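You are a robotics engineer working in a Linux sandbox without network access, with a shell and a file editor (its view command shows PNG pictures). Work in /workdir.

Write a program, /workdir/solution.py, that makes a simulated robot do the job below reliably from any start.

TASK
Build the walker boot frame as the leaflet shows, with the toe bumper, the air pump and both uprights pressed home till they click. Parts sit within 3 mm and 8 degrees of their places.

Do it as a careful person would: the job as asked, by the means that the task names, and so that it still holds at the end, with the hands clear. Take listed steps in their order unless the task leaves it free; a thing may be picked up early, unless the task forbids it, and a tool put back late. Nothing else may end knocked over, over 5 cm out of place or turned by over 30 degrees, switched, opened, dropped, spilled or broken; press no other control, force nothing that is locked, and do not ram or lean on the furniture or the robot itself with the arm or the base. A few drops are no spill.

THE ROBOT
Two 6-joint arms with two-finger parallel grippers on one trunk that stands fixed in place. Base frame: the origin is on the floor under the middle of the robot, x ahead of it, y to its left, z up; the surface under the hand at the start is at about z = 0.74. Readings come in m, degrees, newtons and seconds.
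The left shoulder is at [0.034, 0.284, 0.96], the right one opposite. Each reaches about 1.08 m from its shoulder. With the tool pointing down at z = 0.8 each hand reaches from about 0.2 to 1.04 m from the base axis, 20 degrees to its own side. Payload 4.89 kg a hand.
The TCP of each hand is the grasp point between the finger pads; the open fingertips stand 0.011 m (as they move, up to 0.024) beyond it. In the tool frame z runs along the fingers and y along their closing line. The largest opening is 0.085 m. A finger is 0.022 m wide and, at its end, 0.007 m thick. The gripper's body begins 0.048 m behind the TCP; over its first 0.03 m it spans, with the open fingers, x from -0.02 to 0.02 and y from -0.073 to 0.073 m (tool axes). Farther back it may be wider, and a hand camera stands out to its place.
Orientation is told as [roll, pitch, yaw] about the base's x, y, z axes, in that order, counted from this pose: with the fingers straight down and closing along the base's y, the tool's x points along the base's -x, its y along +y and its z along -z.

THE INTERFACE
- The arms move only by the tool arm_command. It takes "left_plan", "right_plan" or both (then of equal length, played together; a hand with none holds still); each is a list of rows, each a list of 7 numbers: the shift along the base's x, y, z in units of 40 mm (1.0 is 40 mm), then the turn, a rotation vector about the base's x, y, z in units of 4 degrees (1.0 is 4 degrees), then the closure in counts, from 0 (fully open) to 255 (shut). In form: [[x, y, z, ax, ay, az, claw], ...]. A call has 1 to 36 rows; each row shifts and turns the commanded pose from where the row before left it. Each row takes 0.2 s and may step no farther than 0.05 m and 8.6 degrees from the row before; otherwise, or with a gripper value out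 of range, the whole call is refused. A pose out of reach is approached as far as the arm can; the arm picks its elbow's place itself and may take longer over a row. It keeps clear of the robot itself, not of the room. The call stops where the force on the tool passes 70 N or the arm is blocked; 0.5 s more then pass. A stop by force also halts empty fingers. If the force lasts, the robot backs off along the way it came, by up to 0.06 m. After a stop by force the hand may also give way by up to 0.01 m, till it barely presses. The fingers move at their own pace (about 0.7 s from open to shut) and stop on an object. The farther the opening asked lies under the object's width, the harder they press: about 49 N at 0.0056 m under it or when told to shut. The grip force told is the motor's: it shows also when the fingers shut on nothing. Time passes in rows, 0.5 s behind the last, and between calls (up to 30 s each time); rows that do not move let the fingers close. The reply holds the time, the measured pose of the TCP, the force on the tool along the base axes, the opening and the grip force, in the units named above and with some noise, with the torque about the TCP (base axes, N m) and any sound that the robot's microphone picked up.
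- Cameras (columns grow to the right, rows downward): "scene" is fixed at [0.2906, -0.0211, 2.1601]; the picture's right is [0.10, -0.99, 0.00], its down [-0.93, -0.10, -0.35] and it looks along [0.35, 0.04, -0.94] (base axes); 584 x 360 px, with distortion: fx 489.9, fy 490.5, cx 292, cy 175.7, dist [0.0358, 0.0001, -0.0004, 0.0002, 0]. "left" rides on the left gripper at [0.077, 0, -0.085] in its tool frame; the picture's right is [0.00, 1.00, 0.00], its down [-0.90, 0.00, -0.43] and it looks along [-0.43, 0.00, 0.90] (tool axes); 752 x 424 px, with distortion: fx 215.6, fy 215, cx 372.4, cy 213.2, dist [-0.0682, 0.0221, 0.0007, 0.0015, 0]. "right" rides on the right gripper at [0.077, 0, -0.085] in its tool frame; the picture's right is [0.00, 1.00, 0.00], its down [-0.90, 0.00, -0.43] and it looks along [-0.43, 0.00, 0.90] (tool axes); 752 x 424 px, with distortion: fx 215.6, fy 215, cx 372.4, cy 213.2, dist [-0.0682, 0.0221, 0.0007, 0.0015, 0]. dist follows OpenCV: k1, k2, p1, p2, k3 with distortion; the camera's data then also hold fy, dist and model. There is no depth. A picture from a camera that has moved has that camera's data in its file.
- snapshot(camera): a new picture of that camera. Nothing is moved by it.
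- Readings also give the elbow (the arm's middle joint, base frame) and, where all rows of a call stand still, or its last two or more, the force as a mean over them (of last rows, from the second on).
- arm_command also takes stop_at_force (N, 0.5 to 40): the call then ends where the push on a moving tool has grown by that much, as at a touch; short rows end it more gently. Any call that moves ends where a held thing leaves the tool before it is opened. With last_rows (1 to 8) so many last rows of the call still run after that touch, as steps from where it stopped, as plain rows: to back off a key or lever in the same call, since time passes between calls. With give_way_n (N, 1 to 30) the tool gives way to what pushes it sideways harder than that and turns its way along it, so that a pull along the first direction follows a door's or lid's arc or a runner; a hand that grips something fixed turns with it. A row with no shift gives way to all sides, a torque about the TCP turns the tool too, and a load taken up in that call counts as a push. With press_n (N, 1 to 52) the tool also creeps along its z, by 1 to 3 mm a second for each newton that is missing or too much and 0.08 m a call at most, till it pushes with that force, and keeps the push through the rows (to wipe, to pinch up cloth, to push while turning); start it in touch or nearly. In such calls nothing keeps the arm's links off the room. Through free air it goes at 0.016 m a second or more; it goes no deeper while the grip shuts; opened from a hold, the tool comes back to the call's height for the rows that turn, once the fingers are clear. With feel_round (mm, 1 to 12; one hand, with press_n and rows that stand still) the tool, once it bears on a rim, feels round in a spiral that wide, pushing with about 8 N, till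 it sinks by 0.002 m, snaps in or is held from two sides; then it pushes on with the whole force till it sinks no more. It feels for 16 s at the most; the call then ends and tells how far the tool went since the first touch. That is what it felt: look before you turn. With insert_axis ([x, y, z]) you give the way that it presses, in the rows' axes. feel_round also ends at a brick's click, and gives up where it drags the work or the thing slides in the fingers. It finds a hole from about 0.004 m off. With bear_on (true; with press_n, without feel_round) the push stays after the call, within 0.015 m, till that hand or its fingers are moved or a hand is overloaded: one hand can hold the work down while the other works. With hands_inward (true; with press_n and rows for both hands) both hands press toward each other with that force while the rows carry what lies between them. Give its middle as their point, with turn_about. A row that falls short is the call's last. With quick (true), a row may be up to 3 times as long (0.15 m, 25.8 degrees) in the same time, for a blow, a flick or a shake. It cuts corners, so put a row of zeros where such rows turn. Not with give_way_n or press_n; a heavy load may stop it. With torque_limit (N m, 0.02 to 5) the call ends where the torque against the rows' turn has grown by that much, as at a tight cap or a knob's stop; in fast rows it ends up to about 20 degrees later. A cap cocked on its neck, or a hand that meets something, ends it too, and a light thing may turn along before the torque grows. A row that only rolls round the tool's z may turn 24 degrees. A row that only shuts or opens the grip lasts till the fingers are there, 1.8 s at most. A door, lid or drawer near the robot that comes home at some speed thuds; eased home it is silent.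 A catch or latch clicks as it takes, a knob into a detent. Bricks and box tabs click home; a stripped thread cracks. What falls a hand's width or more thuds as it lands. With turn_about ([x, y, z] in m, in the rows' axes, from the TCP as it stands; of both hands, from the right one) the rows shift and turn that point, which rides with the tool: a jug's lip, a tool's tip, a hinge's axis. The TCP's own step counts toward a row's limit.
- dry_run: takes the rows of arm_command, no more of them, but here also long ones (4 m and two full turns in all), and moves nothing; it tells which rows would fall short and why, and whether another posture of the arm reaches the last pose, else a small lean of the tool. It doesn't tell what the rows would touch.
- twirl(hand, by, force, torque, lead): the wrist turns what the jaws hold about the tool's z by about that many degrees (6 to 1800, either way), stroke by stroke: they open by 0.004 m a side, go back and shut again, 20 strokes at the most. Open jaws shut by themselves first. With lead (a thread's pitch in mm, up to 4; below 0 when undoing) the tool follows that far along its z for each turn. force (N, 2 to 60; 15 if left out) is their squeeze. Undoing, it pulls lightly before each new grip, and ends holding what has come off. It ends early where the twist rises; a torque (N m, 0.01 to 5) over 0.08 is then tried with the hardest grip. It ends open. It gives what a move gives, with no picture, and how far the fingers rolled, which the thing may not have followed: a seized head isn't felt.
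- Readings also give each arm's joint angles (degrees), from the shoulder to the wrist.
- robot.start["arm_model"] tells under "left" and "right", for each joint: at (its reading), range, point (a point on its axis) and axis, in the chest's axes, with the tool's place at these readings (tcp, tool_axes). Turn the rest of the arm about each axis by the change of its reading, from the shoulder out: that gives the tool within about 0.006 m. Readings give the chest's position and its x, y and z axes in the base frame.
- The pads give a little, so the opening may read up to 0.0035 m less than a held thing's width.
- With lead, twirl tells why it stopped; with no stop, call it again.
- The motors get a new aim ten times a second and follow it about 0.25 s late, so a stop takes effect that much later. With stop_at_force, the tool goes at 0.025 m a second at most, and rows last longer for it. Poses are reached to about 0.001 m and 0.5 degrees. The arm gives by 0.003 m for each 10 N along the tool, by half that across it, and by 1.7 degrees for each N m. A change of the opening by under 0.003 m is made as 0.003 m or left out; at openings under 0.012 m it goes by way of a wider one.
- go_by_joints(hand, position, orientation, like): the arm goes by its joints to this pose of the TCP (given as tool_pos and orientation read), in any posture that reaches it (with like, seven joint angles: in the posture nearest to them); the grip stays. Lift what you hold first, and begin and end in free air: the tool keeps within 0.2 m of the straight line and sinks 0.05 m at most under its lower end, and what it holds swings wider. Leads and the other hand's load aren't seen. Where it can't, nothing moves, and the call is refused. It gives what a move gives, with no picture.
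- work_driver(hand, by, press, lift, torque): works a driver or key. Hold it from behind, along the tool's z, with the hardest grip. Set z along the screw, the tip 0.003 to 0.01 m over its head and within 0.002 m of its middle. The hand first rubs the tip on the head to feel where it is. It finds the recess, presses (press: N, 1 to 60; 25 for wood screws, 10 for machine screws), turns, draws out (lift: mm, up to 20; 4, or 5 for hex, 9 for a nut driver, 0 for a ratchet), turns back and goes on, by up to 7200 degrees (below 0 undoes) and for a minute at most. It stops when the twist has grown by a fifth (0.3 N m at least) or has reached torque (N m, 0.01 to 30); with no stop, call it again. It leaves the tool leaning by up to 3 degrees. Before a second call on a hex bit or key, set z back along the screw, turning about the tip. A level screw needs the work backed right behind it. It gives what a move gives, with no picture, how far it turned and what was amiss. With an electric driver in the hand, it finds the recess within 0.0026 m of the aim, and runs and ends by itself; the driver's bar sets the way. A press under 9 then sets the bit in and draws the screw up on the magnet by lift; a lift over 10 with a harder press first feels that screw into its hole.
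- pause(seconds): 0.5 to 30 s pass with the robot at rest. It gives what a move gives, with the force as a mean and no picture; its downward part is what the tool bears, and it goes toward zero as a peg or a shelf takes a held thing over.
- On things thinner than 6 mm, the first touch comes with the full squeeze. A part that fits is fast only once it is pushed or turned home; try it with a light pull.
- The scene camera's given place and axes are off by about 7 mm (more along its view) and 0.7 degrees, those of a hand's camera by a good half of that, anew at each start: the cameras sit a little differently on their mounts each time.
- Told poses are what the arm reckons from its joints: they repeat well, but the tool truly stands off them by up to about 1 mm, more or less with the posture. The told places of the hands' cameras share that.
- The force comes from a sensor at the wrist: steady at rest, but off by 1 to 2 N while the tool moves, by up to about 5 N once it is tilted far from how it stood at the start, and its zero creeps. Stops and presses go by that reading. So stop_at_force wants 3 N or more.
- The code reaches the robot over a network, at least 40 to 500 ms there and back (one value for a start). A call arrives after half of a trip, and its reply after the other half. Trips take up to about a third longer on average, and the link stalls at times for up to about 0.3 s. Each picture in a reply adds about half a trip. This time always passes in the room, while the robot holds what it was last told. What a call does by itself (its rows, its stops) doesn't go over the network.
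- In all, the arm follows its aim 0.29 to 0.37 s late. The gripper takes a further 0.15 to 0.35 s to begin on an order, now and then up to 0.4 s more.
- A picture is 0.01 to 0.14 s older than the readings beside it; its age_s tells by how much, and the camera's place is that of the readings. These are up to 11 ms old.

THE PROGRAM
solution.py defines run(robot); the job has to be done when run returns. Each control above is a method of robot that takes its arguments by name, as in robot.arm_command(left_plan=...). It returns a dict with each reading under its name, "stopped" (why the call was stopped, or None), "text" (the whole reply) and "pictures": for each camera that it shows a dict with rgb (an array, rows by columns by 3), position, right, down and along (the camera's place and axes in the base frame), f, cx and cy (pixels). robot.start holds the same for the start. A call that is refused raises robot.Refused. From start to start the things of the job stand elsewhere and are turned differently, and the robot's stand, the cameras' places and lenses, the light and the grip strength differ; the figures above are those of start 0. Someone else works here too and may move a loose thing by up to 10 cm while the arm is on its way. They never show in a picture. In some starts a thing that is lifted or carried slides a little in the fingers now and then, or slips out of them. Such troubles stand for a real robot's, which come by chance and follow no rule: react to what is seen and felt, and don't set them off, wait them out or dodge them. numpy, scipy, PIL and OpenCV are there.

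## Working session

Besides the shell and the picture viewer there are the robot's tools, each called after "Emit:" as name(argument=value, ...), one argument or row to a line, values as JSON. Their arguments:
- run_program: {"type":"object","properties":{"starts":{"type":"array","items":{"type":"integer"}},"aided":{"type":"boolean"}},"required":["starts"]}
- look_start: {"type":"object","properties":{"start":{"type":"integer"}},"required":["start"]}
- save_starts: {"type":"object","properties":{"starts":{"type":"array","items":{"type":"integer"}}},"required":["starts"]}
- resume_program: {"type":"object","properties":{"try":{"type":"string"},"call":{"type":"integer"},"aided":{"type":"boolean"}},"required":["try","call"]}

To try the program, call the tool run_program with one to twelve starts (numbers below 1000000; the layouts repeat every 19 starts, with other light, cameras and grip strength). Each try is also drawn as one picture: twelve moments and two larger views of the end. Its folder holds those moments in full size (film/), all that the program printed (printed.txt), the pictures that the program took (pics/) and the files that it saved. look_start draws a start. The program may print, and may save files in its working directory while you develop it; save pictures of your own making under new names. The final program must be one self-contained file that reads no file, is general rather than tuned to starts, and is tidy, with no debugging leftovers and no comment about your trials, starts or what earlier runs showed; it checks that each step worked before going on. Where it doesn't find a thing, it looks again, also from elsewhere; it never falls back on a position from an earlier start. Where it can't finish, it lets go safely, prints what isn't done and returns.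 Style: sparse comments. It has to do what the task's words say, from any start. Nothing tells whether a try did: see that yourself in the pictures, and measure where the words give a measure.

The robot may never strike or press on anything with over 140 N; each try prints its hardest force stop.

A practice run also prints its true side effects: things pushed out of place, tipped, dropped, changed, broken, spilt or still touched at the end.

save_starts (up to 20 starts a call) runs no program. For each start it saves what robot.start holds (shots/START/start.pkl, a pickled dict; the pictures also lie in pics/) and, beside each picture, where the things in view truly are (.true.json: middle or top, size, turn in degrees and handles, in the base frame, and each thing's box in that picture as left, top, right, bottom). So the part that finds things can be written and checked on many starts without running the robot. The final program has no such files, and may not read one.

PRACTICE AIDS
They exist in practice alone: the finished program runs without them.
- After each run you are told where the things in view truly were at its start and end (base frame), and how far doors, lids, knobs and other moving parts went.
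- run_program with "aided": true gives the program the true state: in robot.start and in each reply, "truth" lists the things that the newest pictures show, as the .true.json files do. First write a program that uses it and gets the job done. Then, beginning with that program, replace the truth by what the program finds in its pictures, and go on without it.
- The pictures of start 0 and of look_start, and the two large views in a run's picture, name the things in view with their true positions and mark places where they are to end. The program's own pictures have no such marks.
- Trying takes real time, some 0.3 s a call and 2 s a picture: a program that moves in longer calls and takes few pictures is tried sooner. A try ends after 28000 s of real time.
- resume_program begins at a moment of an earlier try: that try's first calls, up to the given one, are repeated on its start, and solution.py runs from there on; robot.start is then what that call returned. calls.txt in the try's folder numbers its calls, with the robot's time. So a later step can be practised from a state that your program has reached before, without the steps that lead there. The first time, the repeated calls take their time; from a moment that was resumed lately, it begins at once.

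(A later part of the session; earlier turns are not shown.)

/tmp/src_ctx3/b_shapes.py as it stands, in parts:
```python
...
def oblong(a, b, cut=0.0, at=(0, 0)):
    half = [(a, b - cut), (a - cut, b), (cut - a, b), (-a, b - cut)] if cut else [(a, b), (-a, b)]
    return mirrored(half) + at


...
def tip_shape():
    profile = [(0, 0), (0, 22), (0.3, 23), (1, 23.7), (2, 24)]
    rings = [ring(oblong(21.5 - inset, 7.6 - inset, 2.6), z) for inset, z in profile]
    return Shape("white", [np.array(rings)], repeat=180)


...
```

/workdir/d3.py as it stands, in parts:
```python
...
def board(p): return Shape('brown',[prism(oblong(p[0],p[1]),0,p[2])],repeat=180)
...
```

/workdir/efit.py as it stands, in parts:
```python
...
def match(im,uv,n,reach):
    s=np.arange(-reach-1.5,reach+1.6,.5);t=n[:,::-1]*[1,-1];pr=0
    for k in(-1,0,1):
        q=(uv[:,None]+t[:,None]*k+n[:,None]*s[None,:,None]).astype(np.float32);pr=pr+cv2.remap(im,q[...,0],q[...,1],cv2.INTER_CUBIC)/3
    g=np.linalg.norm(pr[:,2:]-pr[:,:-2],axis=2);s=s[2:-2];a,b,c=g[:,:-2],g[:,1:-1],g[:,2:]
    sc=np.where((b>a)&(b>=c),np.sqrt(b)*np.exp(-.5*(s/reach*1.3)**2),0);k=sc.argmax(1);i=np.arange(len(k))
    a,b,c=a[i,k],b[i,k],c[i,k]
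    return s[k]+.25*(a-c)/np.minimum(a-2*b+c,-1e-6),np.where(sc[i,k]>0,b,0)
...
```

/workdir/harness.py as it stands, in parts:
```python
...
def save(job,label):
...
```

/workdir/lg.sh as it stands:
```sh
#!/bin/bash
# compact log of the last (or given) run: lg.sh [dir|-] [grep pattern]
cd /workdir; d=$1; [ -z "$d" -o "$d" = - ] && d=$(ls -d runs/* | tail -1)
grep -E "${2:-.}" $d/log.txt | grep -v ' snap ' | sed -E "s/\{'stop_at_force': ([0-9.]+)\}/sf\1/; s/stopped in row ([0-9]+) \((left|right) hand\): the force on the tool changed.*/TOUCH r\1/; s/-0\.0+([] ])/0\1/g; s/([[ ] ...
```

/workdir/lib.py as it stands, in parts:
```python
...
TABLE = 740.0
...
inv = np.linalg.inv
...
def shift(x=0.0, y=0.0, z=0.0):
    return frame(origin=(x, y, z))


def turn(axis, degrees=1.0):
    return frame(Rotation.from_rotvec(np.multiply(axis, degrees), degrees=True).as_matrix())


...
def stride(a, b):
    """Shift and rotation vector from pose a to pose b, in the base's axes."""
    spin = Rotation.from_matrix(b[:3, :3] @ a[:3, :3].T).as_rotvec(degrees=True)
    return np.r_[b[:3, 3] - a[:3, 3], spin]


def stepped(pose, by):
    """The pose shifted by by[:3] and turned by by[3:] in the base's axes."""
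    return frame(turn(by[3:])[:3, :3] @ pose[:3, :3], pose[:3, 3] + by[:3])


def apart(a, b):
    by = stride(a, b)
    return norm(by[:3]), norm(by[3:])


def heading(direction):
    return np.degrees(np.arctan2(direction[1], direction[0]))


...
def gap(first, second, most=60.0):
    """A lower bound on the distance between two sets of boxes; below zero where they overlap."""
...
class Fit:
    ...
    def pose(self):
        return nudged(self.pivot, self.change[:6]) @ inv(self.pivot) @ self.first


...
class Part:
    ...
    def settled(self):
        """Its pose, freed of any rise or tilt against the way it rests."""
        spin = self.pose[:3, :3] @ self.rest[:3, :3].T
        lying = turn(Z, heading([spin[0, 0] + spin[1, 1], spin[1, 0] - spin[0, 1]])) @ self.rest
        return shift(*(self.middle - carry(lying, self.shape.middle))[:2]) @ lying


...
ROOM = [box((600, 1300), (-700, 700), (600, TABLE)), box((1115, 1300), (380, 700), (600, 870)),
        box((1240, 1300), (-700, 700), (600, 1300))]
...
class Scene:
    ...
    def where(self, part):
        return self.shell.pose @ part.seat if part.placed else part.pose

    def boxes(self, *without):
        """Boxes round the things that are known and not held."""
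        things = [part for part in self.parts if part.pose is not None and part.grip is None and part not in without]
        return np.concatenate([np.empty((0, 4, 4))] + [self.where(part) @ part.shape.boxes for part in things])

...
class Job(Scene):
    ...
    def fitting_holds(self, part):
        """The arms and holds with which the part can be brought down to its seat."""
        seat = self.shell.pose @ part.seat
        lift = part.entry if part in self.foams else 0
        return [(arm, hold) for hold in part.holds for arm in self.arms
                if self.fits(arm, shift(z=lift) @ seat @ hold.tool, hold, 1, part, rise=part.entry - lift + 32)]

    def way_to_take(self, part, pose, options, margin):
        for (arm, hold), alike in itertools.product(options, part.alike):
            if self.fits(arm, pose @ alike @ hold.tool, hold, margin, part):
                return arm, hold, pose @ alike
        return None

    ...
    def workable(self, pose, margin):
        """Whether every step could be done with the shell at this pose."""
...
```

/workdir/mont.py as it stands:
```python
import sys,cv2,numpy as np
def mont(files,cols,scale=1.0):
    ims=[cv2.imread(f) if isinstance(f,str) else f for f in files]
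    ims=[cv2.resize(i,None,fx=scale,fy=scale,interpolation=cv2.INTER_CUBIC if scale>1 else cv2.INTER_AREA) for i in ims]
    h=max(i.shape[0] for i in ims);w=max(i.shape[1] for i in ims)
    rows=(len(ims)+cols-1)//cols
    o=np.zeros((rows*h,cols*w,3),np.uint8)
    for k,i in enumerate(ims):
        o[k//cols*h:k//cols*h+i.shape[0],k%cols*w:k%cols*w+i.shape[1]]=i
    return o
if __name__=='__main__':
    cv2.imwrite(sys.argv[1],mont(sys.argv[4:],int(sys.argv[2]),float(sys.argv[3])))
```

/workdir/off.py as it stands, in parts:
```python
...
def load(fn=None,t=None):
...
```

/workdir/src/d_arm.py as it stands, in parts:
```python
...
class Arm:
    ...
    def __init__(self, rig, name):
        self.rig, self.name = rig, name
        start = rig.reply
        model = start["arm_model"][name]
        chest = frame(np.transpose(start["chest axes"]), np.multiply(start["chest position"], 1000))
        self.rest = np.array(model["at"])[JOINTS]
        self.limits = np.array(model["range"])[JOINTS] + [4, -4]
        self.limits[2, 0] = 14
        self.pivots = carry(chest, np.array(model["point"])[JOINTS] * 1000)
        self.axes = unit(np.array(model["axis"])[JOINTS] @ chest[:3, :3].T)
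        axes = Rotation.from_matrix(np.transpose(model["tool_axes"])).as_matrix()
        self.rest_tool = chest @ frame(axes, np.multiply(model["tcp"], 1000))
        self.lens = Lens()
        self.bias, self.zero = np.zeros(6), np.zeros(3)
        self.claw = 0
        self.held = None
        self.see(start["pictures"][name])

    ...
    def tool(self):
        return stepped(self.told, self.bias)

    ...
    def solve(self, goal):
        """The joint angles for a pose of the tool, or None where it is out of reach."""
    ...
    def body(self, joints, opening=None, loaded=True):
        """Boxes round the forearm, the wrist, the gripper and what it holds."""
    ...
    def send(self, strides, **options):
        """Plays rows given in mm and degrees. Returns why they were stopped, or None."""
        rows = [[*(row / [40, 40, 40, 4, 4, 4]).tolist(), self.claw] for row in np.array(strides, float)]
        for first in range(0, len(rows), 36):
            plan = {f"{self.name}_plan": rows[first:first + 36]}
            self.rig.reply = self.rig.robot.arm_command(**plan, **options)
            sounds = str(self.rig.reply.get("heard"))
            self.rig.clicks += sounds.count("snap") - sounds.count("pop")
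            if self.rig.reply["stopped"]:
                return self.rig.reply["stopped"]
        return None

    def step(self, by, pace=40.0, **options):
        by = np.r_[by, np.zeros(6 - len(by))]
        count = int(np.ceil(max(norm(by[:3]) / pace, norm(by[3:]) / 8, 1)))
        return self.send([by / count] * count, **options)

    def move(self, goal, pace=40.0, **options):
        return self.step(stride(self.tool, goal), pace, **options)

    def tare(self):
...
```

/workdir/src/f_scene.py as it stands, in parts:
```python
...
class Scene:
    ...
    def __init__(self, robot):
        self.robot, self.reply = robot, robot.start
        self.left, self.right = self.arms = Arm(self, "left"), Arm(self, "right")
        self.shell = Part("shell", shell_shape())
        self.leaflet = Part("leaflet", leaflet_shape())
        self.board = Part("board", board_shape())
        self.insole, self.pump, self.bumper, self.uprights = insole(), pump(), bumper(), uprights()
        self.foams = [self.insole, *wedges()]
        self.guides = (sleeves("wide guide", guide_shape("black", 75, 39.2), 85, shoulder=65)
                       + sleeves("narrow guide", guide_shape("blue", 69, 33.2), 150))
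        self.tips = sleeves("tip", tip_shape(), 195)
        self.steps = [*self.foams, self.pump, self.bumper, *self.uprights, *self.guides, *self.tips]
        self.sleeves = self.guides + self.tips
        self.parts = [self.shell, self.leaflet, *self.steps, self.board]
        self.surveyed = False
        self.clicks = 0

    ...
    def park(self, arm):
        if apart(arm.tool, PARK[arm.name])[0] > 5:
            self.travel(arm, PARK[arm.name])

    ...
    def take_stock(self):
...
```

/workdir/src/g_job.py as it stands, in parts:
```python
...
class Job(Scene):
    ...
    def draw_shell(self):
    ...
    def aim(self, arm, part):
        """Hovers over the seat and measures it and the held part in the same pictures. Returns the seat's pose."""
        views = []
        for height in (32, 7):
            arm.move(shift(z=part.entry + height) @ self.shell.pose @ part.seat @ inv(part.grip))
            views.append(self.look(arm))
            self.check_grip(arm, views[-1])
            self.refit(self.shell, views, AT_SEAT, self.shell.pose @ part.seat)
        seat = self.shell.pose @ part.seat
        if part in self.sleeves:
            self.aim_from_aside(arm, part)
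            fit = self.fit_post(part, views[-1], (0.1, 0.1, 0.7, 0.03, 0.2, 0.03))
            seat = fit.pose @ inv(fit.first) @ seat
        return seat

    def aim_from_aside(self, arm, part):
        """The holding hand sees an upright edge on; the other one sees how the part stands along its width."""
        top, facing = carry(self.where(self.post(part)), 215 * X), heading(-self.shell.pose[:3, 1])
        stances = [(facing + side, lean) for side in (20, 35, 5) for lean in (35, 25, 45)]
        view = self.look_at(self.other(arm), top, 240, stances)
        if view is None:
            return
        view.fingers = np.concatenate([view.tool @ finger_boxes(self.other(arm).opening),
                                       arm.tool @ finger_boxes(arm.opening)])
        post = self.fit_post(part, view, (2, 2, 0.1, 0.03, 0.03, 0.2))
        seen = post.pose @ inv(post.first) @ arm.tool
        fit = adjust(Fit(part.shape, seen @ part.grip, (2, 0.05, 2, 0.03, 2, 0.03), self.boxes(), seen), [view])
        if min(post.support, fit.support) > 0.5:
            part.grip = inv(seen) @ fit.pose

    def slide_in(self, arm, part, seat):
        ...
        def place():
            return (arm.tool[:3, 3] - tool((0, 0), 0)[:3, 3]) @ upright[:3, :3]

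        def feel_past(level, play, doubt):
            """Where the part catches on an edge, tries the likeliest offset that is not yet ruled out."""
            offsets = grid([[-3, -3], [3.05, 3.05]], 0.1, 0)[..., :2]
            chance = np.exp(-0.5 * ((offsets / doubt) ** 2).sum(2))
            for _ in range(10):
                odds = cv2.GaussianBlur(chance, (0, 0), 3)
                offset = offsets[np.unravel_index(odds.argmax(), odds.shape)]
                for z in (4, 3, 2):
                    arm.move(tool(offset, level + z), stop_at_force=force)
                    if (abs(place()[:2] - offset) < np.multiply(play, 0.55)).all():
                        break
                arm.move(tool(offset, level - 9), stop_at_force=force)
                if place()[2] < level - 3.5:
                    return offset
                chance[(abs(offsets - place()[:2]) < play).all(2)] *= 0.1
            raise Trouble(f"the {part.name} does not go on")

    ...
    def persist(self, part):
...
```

```bash
cd /workdir && cat > /tmp/sc.py <<'E'
import re,glob,numpy as np
np.set_printoptions(precision=2,suppress=True,linewidth=200)
chains=[]
for fn in glob.glob('/workdir/runs/02[2-7]*/log.txt')+glob.glob('/workdir/runs/01[4-8]*/log.txt'):
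    last={};cur={'L':[],'R':[]}
    for l in open(fn):
        m=re.match(r'#\d+ t\S+ ([LR]) n(\d+) \[(.*?)\]\[(.*?)\] c\d+ (.*?)-> \[(.*?)\] F\[(.*?)\]',l)
        if not m: continue
        h=m[1]; d=np.array(m[3].split(),float); r=np.array(m[4].split(),float); p=np.array(m[6].split(),float); F=np.array(m[7].split(),float)
        ok='TOUCH' not in l and 'LEFT' not in l and np.linalg.norm(F)<5
        if ok and h in last and np.linalg.norm(d)<80:
            cur[h].append([*(p-last[h]-d),np.linalg.norm(d)])
        else:
            if cur[h]: chains.append(np.array(cur[h]))
            cur[h]=[]
        if ok: last[h]=p
        else: last.pop(h,None)
still=np.vstack([c[c[:,3]==0] for c in chains]); print('still',len(still),still[:,:3].std(0))
for lo,hi in((0.01,1),(1,3),(3,8),(8,80)):
    a=np.vstack([c[(c[:,3]>lo)&(c[:,3]<=hi)] for c in chains]); print(lo,hi,len(a),a[:,:3].std(0))
P=[];S3=[]
for c in chains:
    c=c[c[:,3]>0.5]
    P+=[(a[:3],b[:3]) for a,b in zip(c,c[1:])]
    S3+=[c[i:i+3,:3].sum(0) for i in range(len(c)-2)]
P=np.array(P); print(len(P),[np.corrcoef(P[:,0,i],P[:,1,i])[0,1].round(2) for i in range(3)],len(S3),np.std(S3,0))
E
python /tmp/sc.py
```

```text
still 48 [0.23 0.3  0.45]
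0.01 1 38 [0.28 0.32 0.39]
1 3 40 [0.32 0.44 0.55]
3 8 51 [0.37 0.37 0.39]
8 80 150 [0.39 0.4  0.45]
170 [np.float64(-0.32), np.float64(-0.32), np.float64(-0.2)] 107 [0.48 0.45 0.62]
```

```bash
cd /workdir && ls runs/027_start0 runs/027_start0/film | head -30; python - <<'E'
s=open('src/d_arm.py').read()
s=s.replace("self.bias, self.zero = np.zeros(6), np.zeros(3)","self.bias, self.scatter, self.zero = np.zeros(6), np.zeros(6), np.zeros(3)")
s=s.replace("""        for first in range(0, len(rows), 36):
""","""        self.scatter = np.zeros(6)
        for first in range(0, len(rows), 36):
""")
s=s.replace("""        return self.step(stride(self.tool, goal), pace, **options)
""","""        \"\"\"A straight move. Most of a small miss is chance, so the next move makes up for only a part of it.\"\"\"
        stopped = self.step(stride(self.tool, goal) + self.scatter, pace, **options)
        if not stopped and apart(self.tool, goal)[0] < 1.5:
            self.scatter = 0.55 * stride(goal, self.tool)
        return stopped
""")
open('src/d_arm.py','w').write(s)
s=open('src/b_shapes.py').read()
s=s.replace("oblong(21.5 - inset, 7.6 - inset, 2.6)","oblong(21.85 - inset, 7.8 - inset, 2.6)")
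open('src/b_shapes.py','w').write(s)
s=open('src/f_scene.py').read()
s=s.replace("tip_shape(), 195)","tip_shape(), 199)")
open('src/f_scene.py','w').write(s)
s=open('src/g_job.py').read()
s=s.replace("for height in (32, 7):","for height in (32, 13 if part in self.sleeves else 7):")
s=s.replace("""                for z in (4, 3, 2):
                    arm.move(tool(offset, level + z), stop_at_force=force)
                    if (abs(place()[:2] - offset) < np.multiply(play, 0.55)).all():
                        break
""","""                arm.move(tool(offset, level + 3), stop_at_force=force)
""")
s=s.replace("(2, 2, 0.1, 0.03, 0.03, 0.2))","(2, 2, 1, 0.03, 0.03, 0.4))")
s=s.replace("(2, 0.05, 2, 0.03, 2, 0.03)","(2, 0.05, 2, 0.03, 0.1, 0.03)")
s+='''
    def finish(self):
        for arm in self.arms:
            self.park(arm)
'''
open('src/g_job.py','w').write(s)
E
./dev.sh <<'E'
def go(j):
    j.take_stock(); save(j,'stock'); j.draw_shell()
    for p in j.steps:
        j.persist(p); log('END',pp(inv(j.shell.pose@p.seat)@p.pose))
    j.finish()
E
```

```text
runs/027_start0:
calls.txt
film
film.png
fits.pkl
log.txt
pics
printed.txt
solution.py

runs/027_start0/film:
00_584s.png
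01_615s.png
02_649s.png
03_649s.png
04_686s.png
05_724s.png
06_764s.png
07_806s.png
08_848s.png
09_848s.png
10_895s.png
11_917s.png
```

Emit:
run_program(
  starts=[1,3],
)

```text
start 1: the program ran to its end; ended at 313 s after 208 calls; force stops 0; side effects: none; picture: runs/028_start1/film.png
truly, at the start (base frame, m): boot shell middle [0.904, 0.036, 0.787], turned -102.0 degrees; foam insole middle [0.712, -0.115, 0.762], turned -89.0 degrees; green heel wedge middle [0.793, 0.421, 0.744], turned -76.0 degrees; yellow heel wedge middle [0.92, 0.418, 0.744], turned -128.0 degrees; red heel wedge middle [0.687, 0.454, 0.744], turned -79.0 degrees; wide strap guide middle [0.665, -0.336, 0.754], turned -104.0 degrees; narrow strap guide middle [0.82, -0.289, 0.754], turned -81.0 degrees; upright tip middle [0.993, -0.251, 0.752], turned -121.0 degrees; wide strap guide middle [0.732, -0.34, 0.754], turned -104.0 degrees; narrow strap guide middle [0.882, -0.293, 0.754], turned -113.0 degrees; upright tip middle [0.907, -0.376, 0.752], turned -119.0 degrees; toe bumper middle [0.872, -0.177, 0.758], turned -99.0 degrees; air pump middle [0.819, 0.281, 0.757], turned -112.0 degrees; boot upright middle [0.67, 0.164, 0.761], turned 1.0 degrees; boot upright middle [0.746, 0.166, 0.761], turned 1.0 degrees; boot parts board middle [0.71, 0.018, 0.749], turned -89.0 degrees
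truly, at the end (base frame, m): boot shell middle [0.896, 0.08, 0.787], turned -78.0 degrees; foam insole middle [0.897, 0.074, 0.776], turned -78.0 degrees; green heel wedge middle [0.886, 0.122, 0.784], turned -78.0 degrees; yellow heel wedge middle [0.884, 0.135, 0.793], turned -78.0 degrees; red heel wedge middle [0.881, 0.148, 0.802], turned -78.0 degrees; wide strap guide middle [0.665, -0.336, 0.754], turned -104.0 degrees; narrow strap guide middle [0.82, -0.289, 0.754], turned -81.0 degrees; upright tip middle [0.993, -0.251, 0.752], turned -121.0 degrees; wide strap guide middle [0.732, -0.34, 0.754], turned -104.0 degrees; narrow strap guide middle [0.882, -0.293, 0.754], turned -113.0 degrees; upright tip middle [0.907, -0.376, 0.752], turned -119.0 degrees; toe bumper middle [0.872, -0.177, 0.758], turned -99.0 degrees; air pump middle [0.885, 0.324, 0.759], turned -9.0 degrees; boot upright middle [0.67, 0.164, 0.761], turned 1.0 degrees; boot upright middle [0.745, 0.165, 0.761], turned 2.0 degrees; boot parts board middle [0.71, 0.017, 0.749], turned -89.0 degrees
ckpt stock: 46
Trying again: the left arm cannot reach its goal.
Trying again: the left arm cannot reach its goal.
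Trying again: the shell is not where it was.
Trying again: the pump has left its place in the fingers.
Trying again: the pump has left its place in the fingers.
ir/lib.py", line 961, in locate
    raise Trouble(f"the {part.name} was not found")
lib.Trouble: the pump was not found

start 3: the program ran to its end; ended at 119 s after 44 calls; force stops 0; side effects: none; picture: runs/028_start3/film.png
truly, at the start (base frame, m): boot shell middle [0.914, 0.088, 0.787], turned -96.0 degrees; foam insole middle [0.719, -0.113, 0.762], turned -93.0 degrees; green heel wedge middle [0.807, 0.406, 0.744], turned -105.0 degrees; yellow heel wedge middle [0.935, 0.415, 0.744], turned -93.0 degrees; red heel wedge middle [0.705, 0.398, 0.744], turned -109.0 degrees; wide strap guide middle [0.67, -0.322, 0.754], turned -103.0 degrees; narrow strap guide middle [0.83, -0.207, 0.754], turned -83.0 degrees; upright tip middle [0.894, -0.317, 0.752], turned -81.0 degrees; wide strap guide middle [0.754, -0.313, 0.754], turned -102.0 degrees; narrow strap guide middle [0.833, -0.298, 0.754], turned -59.0 degrees; upright tip middle [0.88, -0.394, 0.752], turned -122.0 degrees; toe bumper middle [0.913, -0.164, 0.758], turned -60.0 degrees; air pump middle [1.084, 0.242, 0.757], turned -104.0 degrees; boot upright middle [0.698, 0.169, 0.761], turned -3.0 degrees; boot upright middle [0.774, 0.164, 0.761], turned -3.0 degrees; boot parts board middle [0.727, 0.019, 0.749], turned -93.0 degrees
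truly, at the end (base frame, m): boot shell middle [0.914, 0.088, 0.787], turned -96.0 degrees; foam insole middle [0.719, -0.113, 0.762], turned -93.0 degrees; green heel wedge middle [0.807, 0.406, 0.744], turned -105.0 degrees; yellow heel wedge middle [0.935, 0.415, 0.744], turned -93.0 degrees; red heel wedge middle [0.705, 0.398, 0.744], turned -109.0 degrees; wide strap guide middle [0.67, -0.322, 0.754], turned -103.0 degrees; narrow strap guide middle [0.83, -0.207, 0.754], turned -83.0 degrees; upright tip middle [0.894, -0.317, 0.752], turned -81.0 degrees; wide strap guide middle [0.754, -0.313, 0.754], turned -102.0 degrees; narrow strap guide middle [0.833, -0.298, 0.754], turned -59.0 degrees; upright tip middle [0.88, -0.394, 0.752], turned -122.0 degrees; toe bumper middle [0.913, -0.164, 0.758], turned -60.0 degrees; air pump middle [1.084, 0.242, 0.757], turned -104.0 degrees; boot upright middle [0.698, 0.169, 0.761], turned -3.0 degrees; boot upright middle [0.774, 0.164, 0.761], turned -3.0 degrees; boot parts board middle [0.727, 0.019, 0.749], turned -93.0 degrees
ckpt stock: 44
 1159, in shell_place
    raise Trouble("there is no place for the shell")
lib.Trouble: there is no place for the shell
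```

```bash
cd /workdir && W=140 ./lg.sh runs/028_start1 '>> (fit_part|relay|secure|locate|recover)|<<|Err|heard|LEFT|stopped|END|!!'; W=140 ./lg.sh runs/028_start1 | awk '/>> fit_part pump/,0' | grep -v 'find pump.*None' | head -60; grep find runs/028_start3/log.txt | tail -17 | cut -c1-120 | sed 's/v\[[^]]*\]//' | grep -E 'pump|shell|leaf|bump'
```

```text
>> locate far upright 
<< shell_place [895.0 80.0 740.0][0 0.0 -78.0]
>> fit_part insole
#64 t133.0 L n3 [0 0.0 0] c92 -> [711.9 -107.5 780.2] F[0.2 0.2 -0.2] w55.2 g2 LEFT-TOOL 
<< slide_in -1.0322714474115189
END [-0.2 -0.2 -1.6][-0.1 -0.3 -0.2]
>> fit_part green wedge
!! Trying again: the left arm cannot reach its goal.
>> recover green wedge
>> fit_part green wedge
!! Trying again: the left arm cannot reach its goal.
>> recover green wedge
>> fit_part green wedge
<< slide_in -1.6927588180088227
END [0.2 -0.6 -1.8][-0.1 -0.1 -0.1]
>> fit_part yellow wedge
<< slide_in 2.2470920392423013
END [0 -0.5 2.1][-0.4 -0.1 0.1]
>> fit_part red wedge
<< slide_in 0.13009498031098368
END [-0.2 -0.4 0.2][0.2 0.2 0.1]
>> fit_part pump
!! Trying again: the shell is not where it was.
>> recover pump
>> fit_part pump
!! Trying again: the pump has left its place in the fingers.
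>> recover pump
>> locate pump 
>> fit_part pump
!! Trying again: the pump has left its place in the fingers.
>> recover pump
>> locate pump 
 j.persist(p); log('END',pp(inv(j.shell.pose@p.seat)@p.pose))
>> fit_part pump
>> pick left pump [-2.9 0 31.8][180.0 15.0 180.0]
#138 t217.1 L n13 [-64.5 135.8 -46.1][-10 -15 78] c93 -> [817.3 282.0 821.2] F[-0.5 -0.5 0.6] w54.3 g0 
 fit[refit] pump v[139] sup0.59 n48 tinge0.97 d[-1.49 -0.76 0.20 0 -0.02 -0.59 0] [817.7 281.2 740.2][0 0 -0.2]
#140 t219.4 L n1 [-2.2 -0.5 -37.5] c93 sf5 -> [815.2 281.3 784.0] F[-0.4 -0.2 1.2] w54.3 g0 
 fit[refit] pump v[139, 141] sup0.59 n91 tinge0.96 d[0.30 0.10 -0.34 0.01 -0.02 0.03 0] [818.0 281.3 739.7][0 0 -0.2]
#142 t220.7 L n1 [0 0.3 -12.5] c93 sf5 -> [815.2 281.7 771.5] F[-0.3 -0.1 0.2] w54.3 g0 
#143 t222.9 L n3 [0 0.0 0] c171 -> [815.2 281.7 772.0] F[-0.5 -0.3 0.7] w32.8 g27 
#144 t223.8 L n1 [0 0.0 25.0] c171 -> [814.8 281.3 796.1] F[-0.1 -0.1 -0.1] w32.8 g26 
 fit[grip] pump v[145] sup0.74 n42 tinge0.93 d[-1.03 0.24 0.78 0.08 -0.31 0 -0.02] [818.5 281.6 763.4][0.1 -0.2 0]
#146 t227.4 L n14 [50.8 -54.1 80.9][-2 2 -79] c171 -> [866.2 227.5 877.9] F[-1.1 -0.6 -0.3] w32.8 g26 
>> steady left pump
#147 t232.2 R n20 [339.6 515.0 -170.0][4 -9 41] c255 -> [898.4 34.7 830.0] F[-0.9 -0.6 0.1] w0.0 g40 
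#148 t234.3 R n1 [0.6 -0.4 -30.4] c255 sf4 -> [899.3 33.9 804.5] F[-0.7 -0.4 2.2] w0.0 g39 TOUCH 
#149 t235.2 R n1 [0.3 0.3 -4.4] c255 -> [899.2 33.7 803.5] F[-4.2 -2.1 8.1] w0.0 g39 
#150 t236.1 R n1 [-0.6 -0.2 -1.6] c255 -> [899.1 33.6 803.3] F[-2.7 -1.0 10.3] w0.0 g38 
>> aim left pump
#151 t236.9 L n1 [-0.1 -0.5 -0.8] c171 -> [865.6 227.4 877.1] F[-1.5 -1.1 -0.3] w32.8 g26 other[-2 -1 10]
 fit[grip] pump v[152] sup0.45 n42 tinge0.93 d[0.03 -0.13 -0.14 -0.02 0.06 0.07 -0.01] [866.1 223.2 844.2][0.4 0.2 -78.8]
 fit[refit] shell v[152] sup0.58 n56 tinge-0.06 d[-0.76 -1.07 0.27 0 -0.02 -0.12 0] [893.2 79.8 740.3][0 0 -79.0]
#153 t237.9 L n1 [-0.7 1.1 -24.9] c171 -> [864.9 228.7 851.9] F[-1.0 -0.7 -0.1] w36.1 g39 other[-2 -1 11]
 fit[grip] pump v[154] sup0.62 n42 tinge0.94 d[-0.19 -0.05 0.11 -0.01 0.50 0.01 -0.02] [865.4 224.4 818.8][0 0.4 -78.8]
 fit[refit] shell v[152, 154] sup0.37 n75 tinge0.12 d[1.39 0.45 0.12 -0.01 0.01 -0.05 0] [893.7 78.5 740.1][0 0 -79.0]
!! Trying again: the shell is not where it was.
>> recover pump
#155 t238.9 L n1 [0 0.0 30.0] c171 -> [865.0 228.0 882.3] F[-1.2 -0.8 0] w37.6 g47 other[-2 -1 10]
#156 t239.9 R n1 [0 0.0 30.0] c255 -> [899.0 33.9 827.8] F[-0.8 -0.1 -0.8] w0.0 g39 
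 fit[grip] pump v[157] sup0.46 n42 tinge0.89 d[-0.45 0.06 0.74 -0.02 0.02 -0.01 0.01] [866.2 223.3 848.3][0.1 0.4 -78.8]
>> fit_part pump
#158 t240.9 L n1 [-1.1 1.0 -4.0] c171 -> [864.7 229.1 877.9] F[-0.9 -0.7 -0.2] w37.6 g47 
>> steady left pump
#159 t241.9 R n1 [-1.5 0.9 3.4] c255 -> [897.7 35.5 831.4] F[-0.6 -0.4 -0.7] w0.0 g39 
#160 t243.9 R n1 [-0.3 -0.7 -31.3] c255 sf4 -> [897.4 34.4 804.9] F[-1.3 -0.4 -0.2] w0.0 g39 TOUCH 
#161 t244.8 R n1 [0.2 0.3 -5.1] c255 -> [897.4 34.4 803.7] F[-2.2 -0.9 5.4] w0.0 g39 
#162 t245.7 R n1 [-0.2 0 -2.6] c255 -> [897.4 34.4 803.3] F[-2.7 -1.2 8.5] w0.0 g39 
>> aim left pump
#163 t246.5 L n1 [-0.3 -0.1 -0.1] c171 -> [863.9 229.0 878.0] F[-0.5 -0.6 -0.5] w37.6 g47 other[-2 -1 8]
 fit[grip] pump v[164] sup0.43 n42 tinge0.91 d[0.31 -0.34 -0.90 -0.07 -0.10 0.04 0.01] [864.3 224.3 845.4][0.4 -0.1 -78.9]
!! Trying again: the pump has left its place in the fingers.
>> recover pump
#165 t247.5 L n1 [0 0.0 30.0] c171 -> [864.1 229.1 908.2] F[-1.8 -0.5 -0.6] w37.6 g48 other[-2 -1 8]
#166 t248.4 R n1 [0 0.0 30.0] c255 -> [897.2 33.9 827.1] F[-1.1 -0.4 -0.9] w0.0 g40 
 fit[grip] pump v[167] sup0.45 n42 tinge0.90 d[0.50 -0.19 -1.40 -0.04 0.71 0.01 0] [864.7 224.9 875.7][0.2 0.8 -78.9]
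#168 t250.3 L n3 [0 0.0 0] c93 -> [864.4 229.1 908.2] F[-0.6 -0.3 -0.3] w54.3 g0 
>> locate pump 
#169 t255.0 R n20 [-337.9 -515.1 172.4][-3 9 -41] c255 -> [559.6 -481.0 999.8] F[-0.1 -0.3 0.1] w0.0 g40 
#170 t257.9 L n11 [3.3 0.5 38.4][13 13 78] c93 -> [868.1 229.2 946.4] F[0.1 -0.8 -0.4] w54.3 g0 
 find pump v[171] [774.3 281.1 740.2]
>> fit_part pump
>> pick left pump [-2.9 0 31.8][180.0 15.0 180.0]
#172 t260.1 L n5 [-96.2 50.7 -124.4][4 -15 30] c93 -> [771.1 280.8 822.3] F[0.3 -0.5 0.3] w54.3 g0 
 fit[refit] pump v[173] sup0.82 n39 tinge0.99 d[0.47 -0.34 1.93 0.01 -0.02 -0.43 0] [774.8 280.7 741.9][0 0 29.6]
#174 t262.4 L n1 [1.4 -1.1 -38.8] c93 sf5 -> [773.0 279.1 782.9] F[0.5 -0.2 0.5] w54.3 g0 
 fit[refit] pump v[173, 175] sup0.79 n74 tinge0.97 d[-0.09 0.09 2.13 0.02 -0.01 -0.03 0] [774.7 280.8 742.1][0 0 29.6]
#176 t263.6 L n1 [-0.2 0 -9.5] c93 sf5 -> [773.0 279.1 773.5] F[0.5 -0.6 0.5] w54.3 g0 
#177 t266.1 L n3 [0 0.0 0] c171 -> [773.0 279.2 773.9] F[1.1 -1.1 0.8] w32.3 g26 
#178 t266.9 L n1 [0 0.0 25.0] c171 -> [772.4 279.5 798.1] F[0.8 -0.9 0] w32.3 g25 
 fit[grip] pump v[179] sup0.53 n42 tinge0.86 d[-1.07 0.32 0.08 0 -0.57 -0.04 0.01] [775.2 281.3 766.5][-0.1 -0.4 29.7]
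#180 t271.4 L n18 [92.1 -51.8 77.8][-7 4 -108] c171 -> [864.4 226.9 876.6] F[-1.4 -0.7 -0.2] w32.3 g26 
>> steady left pump
   find shell  [913.9 87.8 739.8][0.1 -0.2 -95.3]
   find leaflet  [1058.6 -371.2 740.1][0.0 0.0 -91.2]
   find pump  [1082.0 242.7 740.1][-0.0 -0.0 -0.2]
   find bumper  [915.1 -164.9 739.0][0.0 -0.0 -59.7]
```

```bash
cd /workdir && python fv.py 028_start1 330 4 141 145 152:pump 164:pump 152:shell 154:shell 173 175; W=140 ./lg.sh runs/028_start1 | awk '/>> fit_part green/,/slide_in/' | head -20; cat > /tmp/t.py <<'E'
import sys; sys.path.insert(0,'/workdir')
from off import *
j=load('runs/028_start3/crash.pkl')
for p in j.parts: print(p.name,p.middle,round(heading(p.pose[:3,0])),end='; ')
print()
shell,others=j.shell,j.boxes(j.shell); start=shell.settled()
for x,y,yaw in [(0,0,0),(-10,0,0),(10,0,0),(0,30,0),(0,15,0),(0,-15,0),(0,0,-4),(-10,30,-4)]:
    pose=shift(895+x,80+y,TABLE)@turn(Z,-78+yaw)
    rooms=[gap(stepped(start,s*stride(start,pose))@shell.shape.boxes,others) for s in np.linspace(0,1,7)]
    print(x,y,yaw,np.array(rooms),j.workable(pose,4))
E
python /tmp/t.py
```

```text
>> fit_part green wedge
>> pick left green wedge [88.0 0 21.8][180.0 0 180.0]
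#77 t149.2 L n12 [-92.5 301.7 -27.7][2 0 2] c51 -> [802.4 384.9 811.1] F[0.9 -0.2 0.3] w67.5 g0 
 fit[refit] green wedge v[78] sup0.94 n143 tinge0.95 d[0.04 0.22 -0.54 0.14 0.04 0.03 0] [781.9 470.3 739.6][0 0.1 -76.8]
#79 t151.5 L n1 [0.1 0.1 -37.3] c51 sf5 -> [802.7 384.5 774.4] F[0.7 0.5 0.3] w67.5 g0 
 fit[refit] green wedge v[78, 80] sup0.93 n286 tinge0.95 d[0.08 0.03 -0.53 0.13 0.01 -0.05 0] [782.0 470.3 739.6][0 0.1 -76.9]
#81 t152.8 L n1 [-0.3 0.1 -12.6] c51 sf5 -> [802.8 384.5 761.6] F[0.4 -0.2 0.8] w67.5 g0 
#82 t154.4 L n3 [0 0.0 0] c90 -> [803.1 384.7 762.2] F[0.3 -0.4 2.1] w55.7 g4 
#83 t155.3 L n1 [0 0.0 25.0] c90 -> [802.8 384.7 786.2] F[0.3 -0.1 -0.3] w55.7 g2 
 fit[grip] green wedge v[84] sup0.91 n143 tinge0.95 d[0.73 0.15 -0.12 0.78 -5.56 0.37 0] [783.1 469.9 755.7][-1.0 -5.5 -77.5]
!! Trying again: the left arm cannot reach its goal.
>> recover green wedge
#85 t156.3 L n1 [0 0.0 30.0] c90 -> [802.6 385.0 816.5] F[0.5 -0.2 -0.4] w55.7 g2 
#86 t157.1 R n1 [0 0.0 30.0] c0 -> [558.8 -481.2 1030.7] F[-0.6 0 -0.7] w85.1 g0 
 fit[grip] green wedge v[87] sup0.84 n143 tinge0.92 d[0.05 0.06 -0.05 0.45 -0.12 0.06 0] [783.3 470.1 785.4][-1.5 -5.7 -77.5]
>> fit_part green wedge
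!! Trying again: the left arm cannot reach its goal.
>> recover green wedge
#88 t158.1 L n1 [0 0.0 30.0] c90 -> [802.8 384.7 846.9] F[0 0.9 -0.9] w55.7 g2 
#89 t159.0 R n1 [0 0.0 30.0] c0 -> [559.3 -481.3 1060.2] F[-0.4 0.1 -0.9] w85.1 g0 
shell [913.9  88.2 787.3] -95; leaflet [1059.1 -371.2  765.1] -91; insole [ 719.5 -113.6  761.8] -93; green wedge [807.7 405.3 744.2] -105; yellow wedge [934.  414.9 743.7] -93; red wedge [705.2 397.1 743.6] -109; pump [1082.   242.7  757.2] 0; bumper [ 915.2 -165.1  757. ] -60; far upright [773.6 164.  759.9] 87; near upright [697.9 168.7 759.4] 87; far wide guide [ 754.3 -312.4  754. ] 78; near wide guide [ 669.7 -321.1  754. ] 78; far narrow guide [ 832.6 -297.1  753.9] 121; near narrow guide [ 831.6 -207.6  753.9] 98; far tip [ 880.  -393.4  751.1] 58; near tip [ 893.3 -316.   751.5] 99; board [726.9  12.7 748.6] -93; 
0 0 0 [52.9 48.5 42.8 36.6 30.1 23.2 16.5] False
-10 0 0 [52.9 46.9 39.5 31.6 23.4 14.9  6.6] False
10 0 0 [52.9 50.2 46.1 41.6 36.7 31.4 26.5] False
0 30 0 [52.9 48.3 42.9 37.2 30.6 24.1 17.9] False
0 15 0 [52.9 48.4 42.8 37.1 31.1 24.8 18.7] False
0 -15 0 [52.9 48.7 42.8 36.2 29.1 23.1 17.3] False
0 0 -4 [52.9 49.1 44.1 38.7 33.2 27.3 21.3] False
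-10 30 -4 [52.9 47.2 40.6 34.1 26.9 19.4 12. ] False
```

View /workdir/v/a.png

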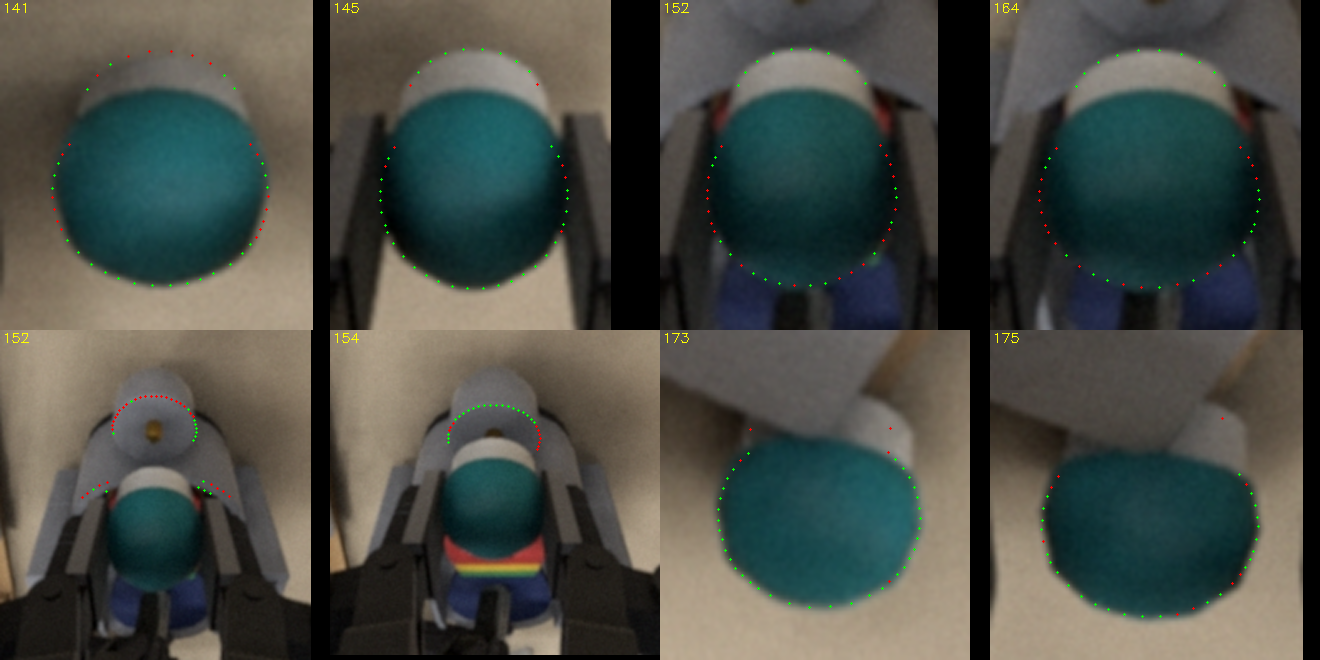

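```bash
cd /workdir; cat > /tmp/t.py <<'E'
import sys; sys.path.insert(0,'/workdir')
from off import *
j=load('runs/028_start3/crash.pkl')
j.shell.pose=shift(895,80,TABLE)@turn(Z,-78)
for part in j.steps:
    o=j.fitting_holds(part); print(part.name,len(o),end='; ')
    if part in j.uprights:
        print(j.way_to_take(part,part.pose,o,4) is not None)
        for arm,h in o[:12]:
            for al in part.alike:
                P=part.pose@al@h.tool; q=arm.solve(P)
                if q is not None:
                    b=arm.body(q,h.open,False)
                    print(arm.name,'%.1f'%gap(b,np.concatenate([ROOM[:1],j.board.pose@j.board.shape.boxes])),{p.name:round(gap(b,j.where(p)@p.shape.boxes),1) for p in j.parts if p is not part and gap(b,j.where(p)@p.shape.boxes)<8})
    part.placed=True
E
python /tmp/t.py; W=140 ./lg.sh runs/028_start1 | awk '/>> fit_part green/,/<< slide_in/' | tail -n +21
```

```text
insole 3; green wedge 3; yellow wedge 3; red wedge 3; pump 8; bumper 6; far upright 12; False
left -4.0 {'shell': np.float64(1.6), 'pump': np.float64(7.2), 'board': np.float64(-4.0)}
left -6.1 {'shell': np.float64(4.0), 'pump': np.float64(7.2), 'board': np.float64(-6.1)}
left -3.9 {'shell': np.float64(1.6), 'pump': np.float64(7.2), 'board': np.float64(-3.9)}
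left -4.4 {'shell': np.float64(3.1), 'pump': np.float64(7.2), 'board': np.float64(-4.4)}
left -3.7 {'shell': np.float64(-3.7), 'red wedge': np.float64(6.5), 'pump': np.float64(7.2), 'board': np.float64(-3.7)}
left -3.9 {'shell': np.float64(1.6), 'pump': np.float64(7.2), 'board': np.float64(-3.9)}
near upright 12; False
left -4.5 {'board': np.float64(-4.5)}
left -6.8 {'board': np.float64(-6.8)}
left -4.3 {'board': np.float64(-4.3)}
left -5.1 {'board': np.float64(-5.1)}
left -4.2 {'board': np.float64(-4.2)}
left -4.3 {'board': np.float64(-4.3)}
far wide guide 5; near wide guide 5; far narrow guide 6; near narrow guide 6; far tip 6; near tip 6;  fit[grip] green wedge v[90] sup0.86 n143 tinge0.92 d[0.13 0.06 0.04 0.31 -0.18 0.03 0] [782.9 469.9 815.3][-1.8 -5.8 -77.5]
>> fit_part green wedge
#91 t162.3 L n12 [91.9 -300.4 15.7][6 -1 -1] c90 -> [893.8 83.5 861.9] F[0.1 0.5 -0.6] w55.7 g2 
>> aim left green wedge
#92 t163.2 L n1 [0.6 0.4 0.5] c90 -> [895.1 84.2 862.9] F[0.4 -0.8 0.3] w55.7 g3 
 fit[grip] green wedge v[93] sup0.84 n143 tinge0.95 d[-0.10 -0.04 -0.23 -0.07 0.01 -0.07 0] [878.1 172.4 840.4][0.4 -0.3 -78.8]
 fit[refit] shell v[93] sup0.82 n309 tinge-0.61 d[0.21 0.06 0.33 -0.02 0.01 -0.01 0] [895.4 79.4 740.3][0 0 -78.8]
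#94 t164.2 L n1 [-0.4 0.2 -25.4] c90 -> [894.5 84.6 837.9] F[0.5 -0.4 0.4] w55.7 g2 
 fit[grip] green wedge v[95] sup0.84 n143 tinge0.95 d[0.09 -0.06 -0.20 -0.02 0.18 0.05 0] [876.9 173.2 816.3][0.2 0.3 -78.9]
 fit[refit] shell v[93, 95] sup0.76 n647 tinge-0.85 d[-0.01 -0.20 -0.04 -0.10 0.01 -0.01 0] [895.1 79.3 739.9][-0.1 0 -78.8]
>> slide_in left green wedge 
#96 t165.2 L n1 [0.3 -0.4 -4.5] c90 sf3.5 -> [895.0 84.2 833.3] F[0.5 0.1 0.4] w55.7 g2 
#97 t166.4 L n1 [-0.2 -0.1 -12.1] c90 sf3.5 -> [895.0 84.0 821.0] F[0.3 -0.6 0.2] w55.7 g2 
#98 t168.3 L n1 [-0.2 0 -22.0] c90 sf3.5 -> [894.0 83.6 800.3] F[0.9 -0.4 0.4] w55.7 g3 TOUCH 
<< slide_in -1.6927588180088227
```

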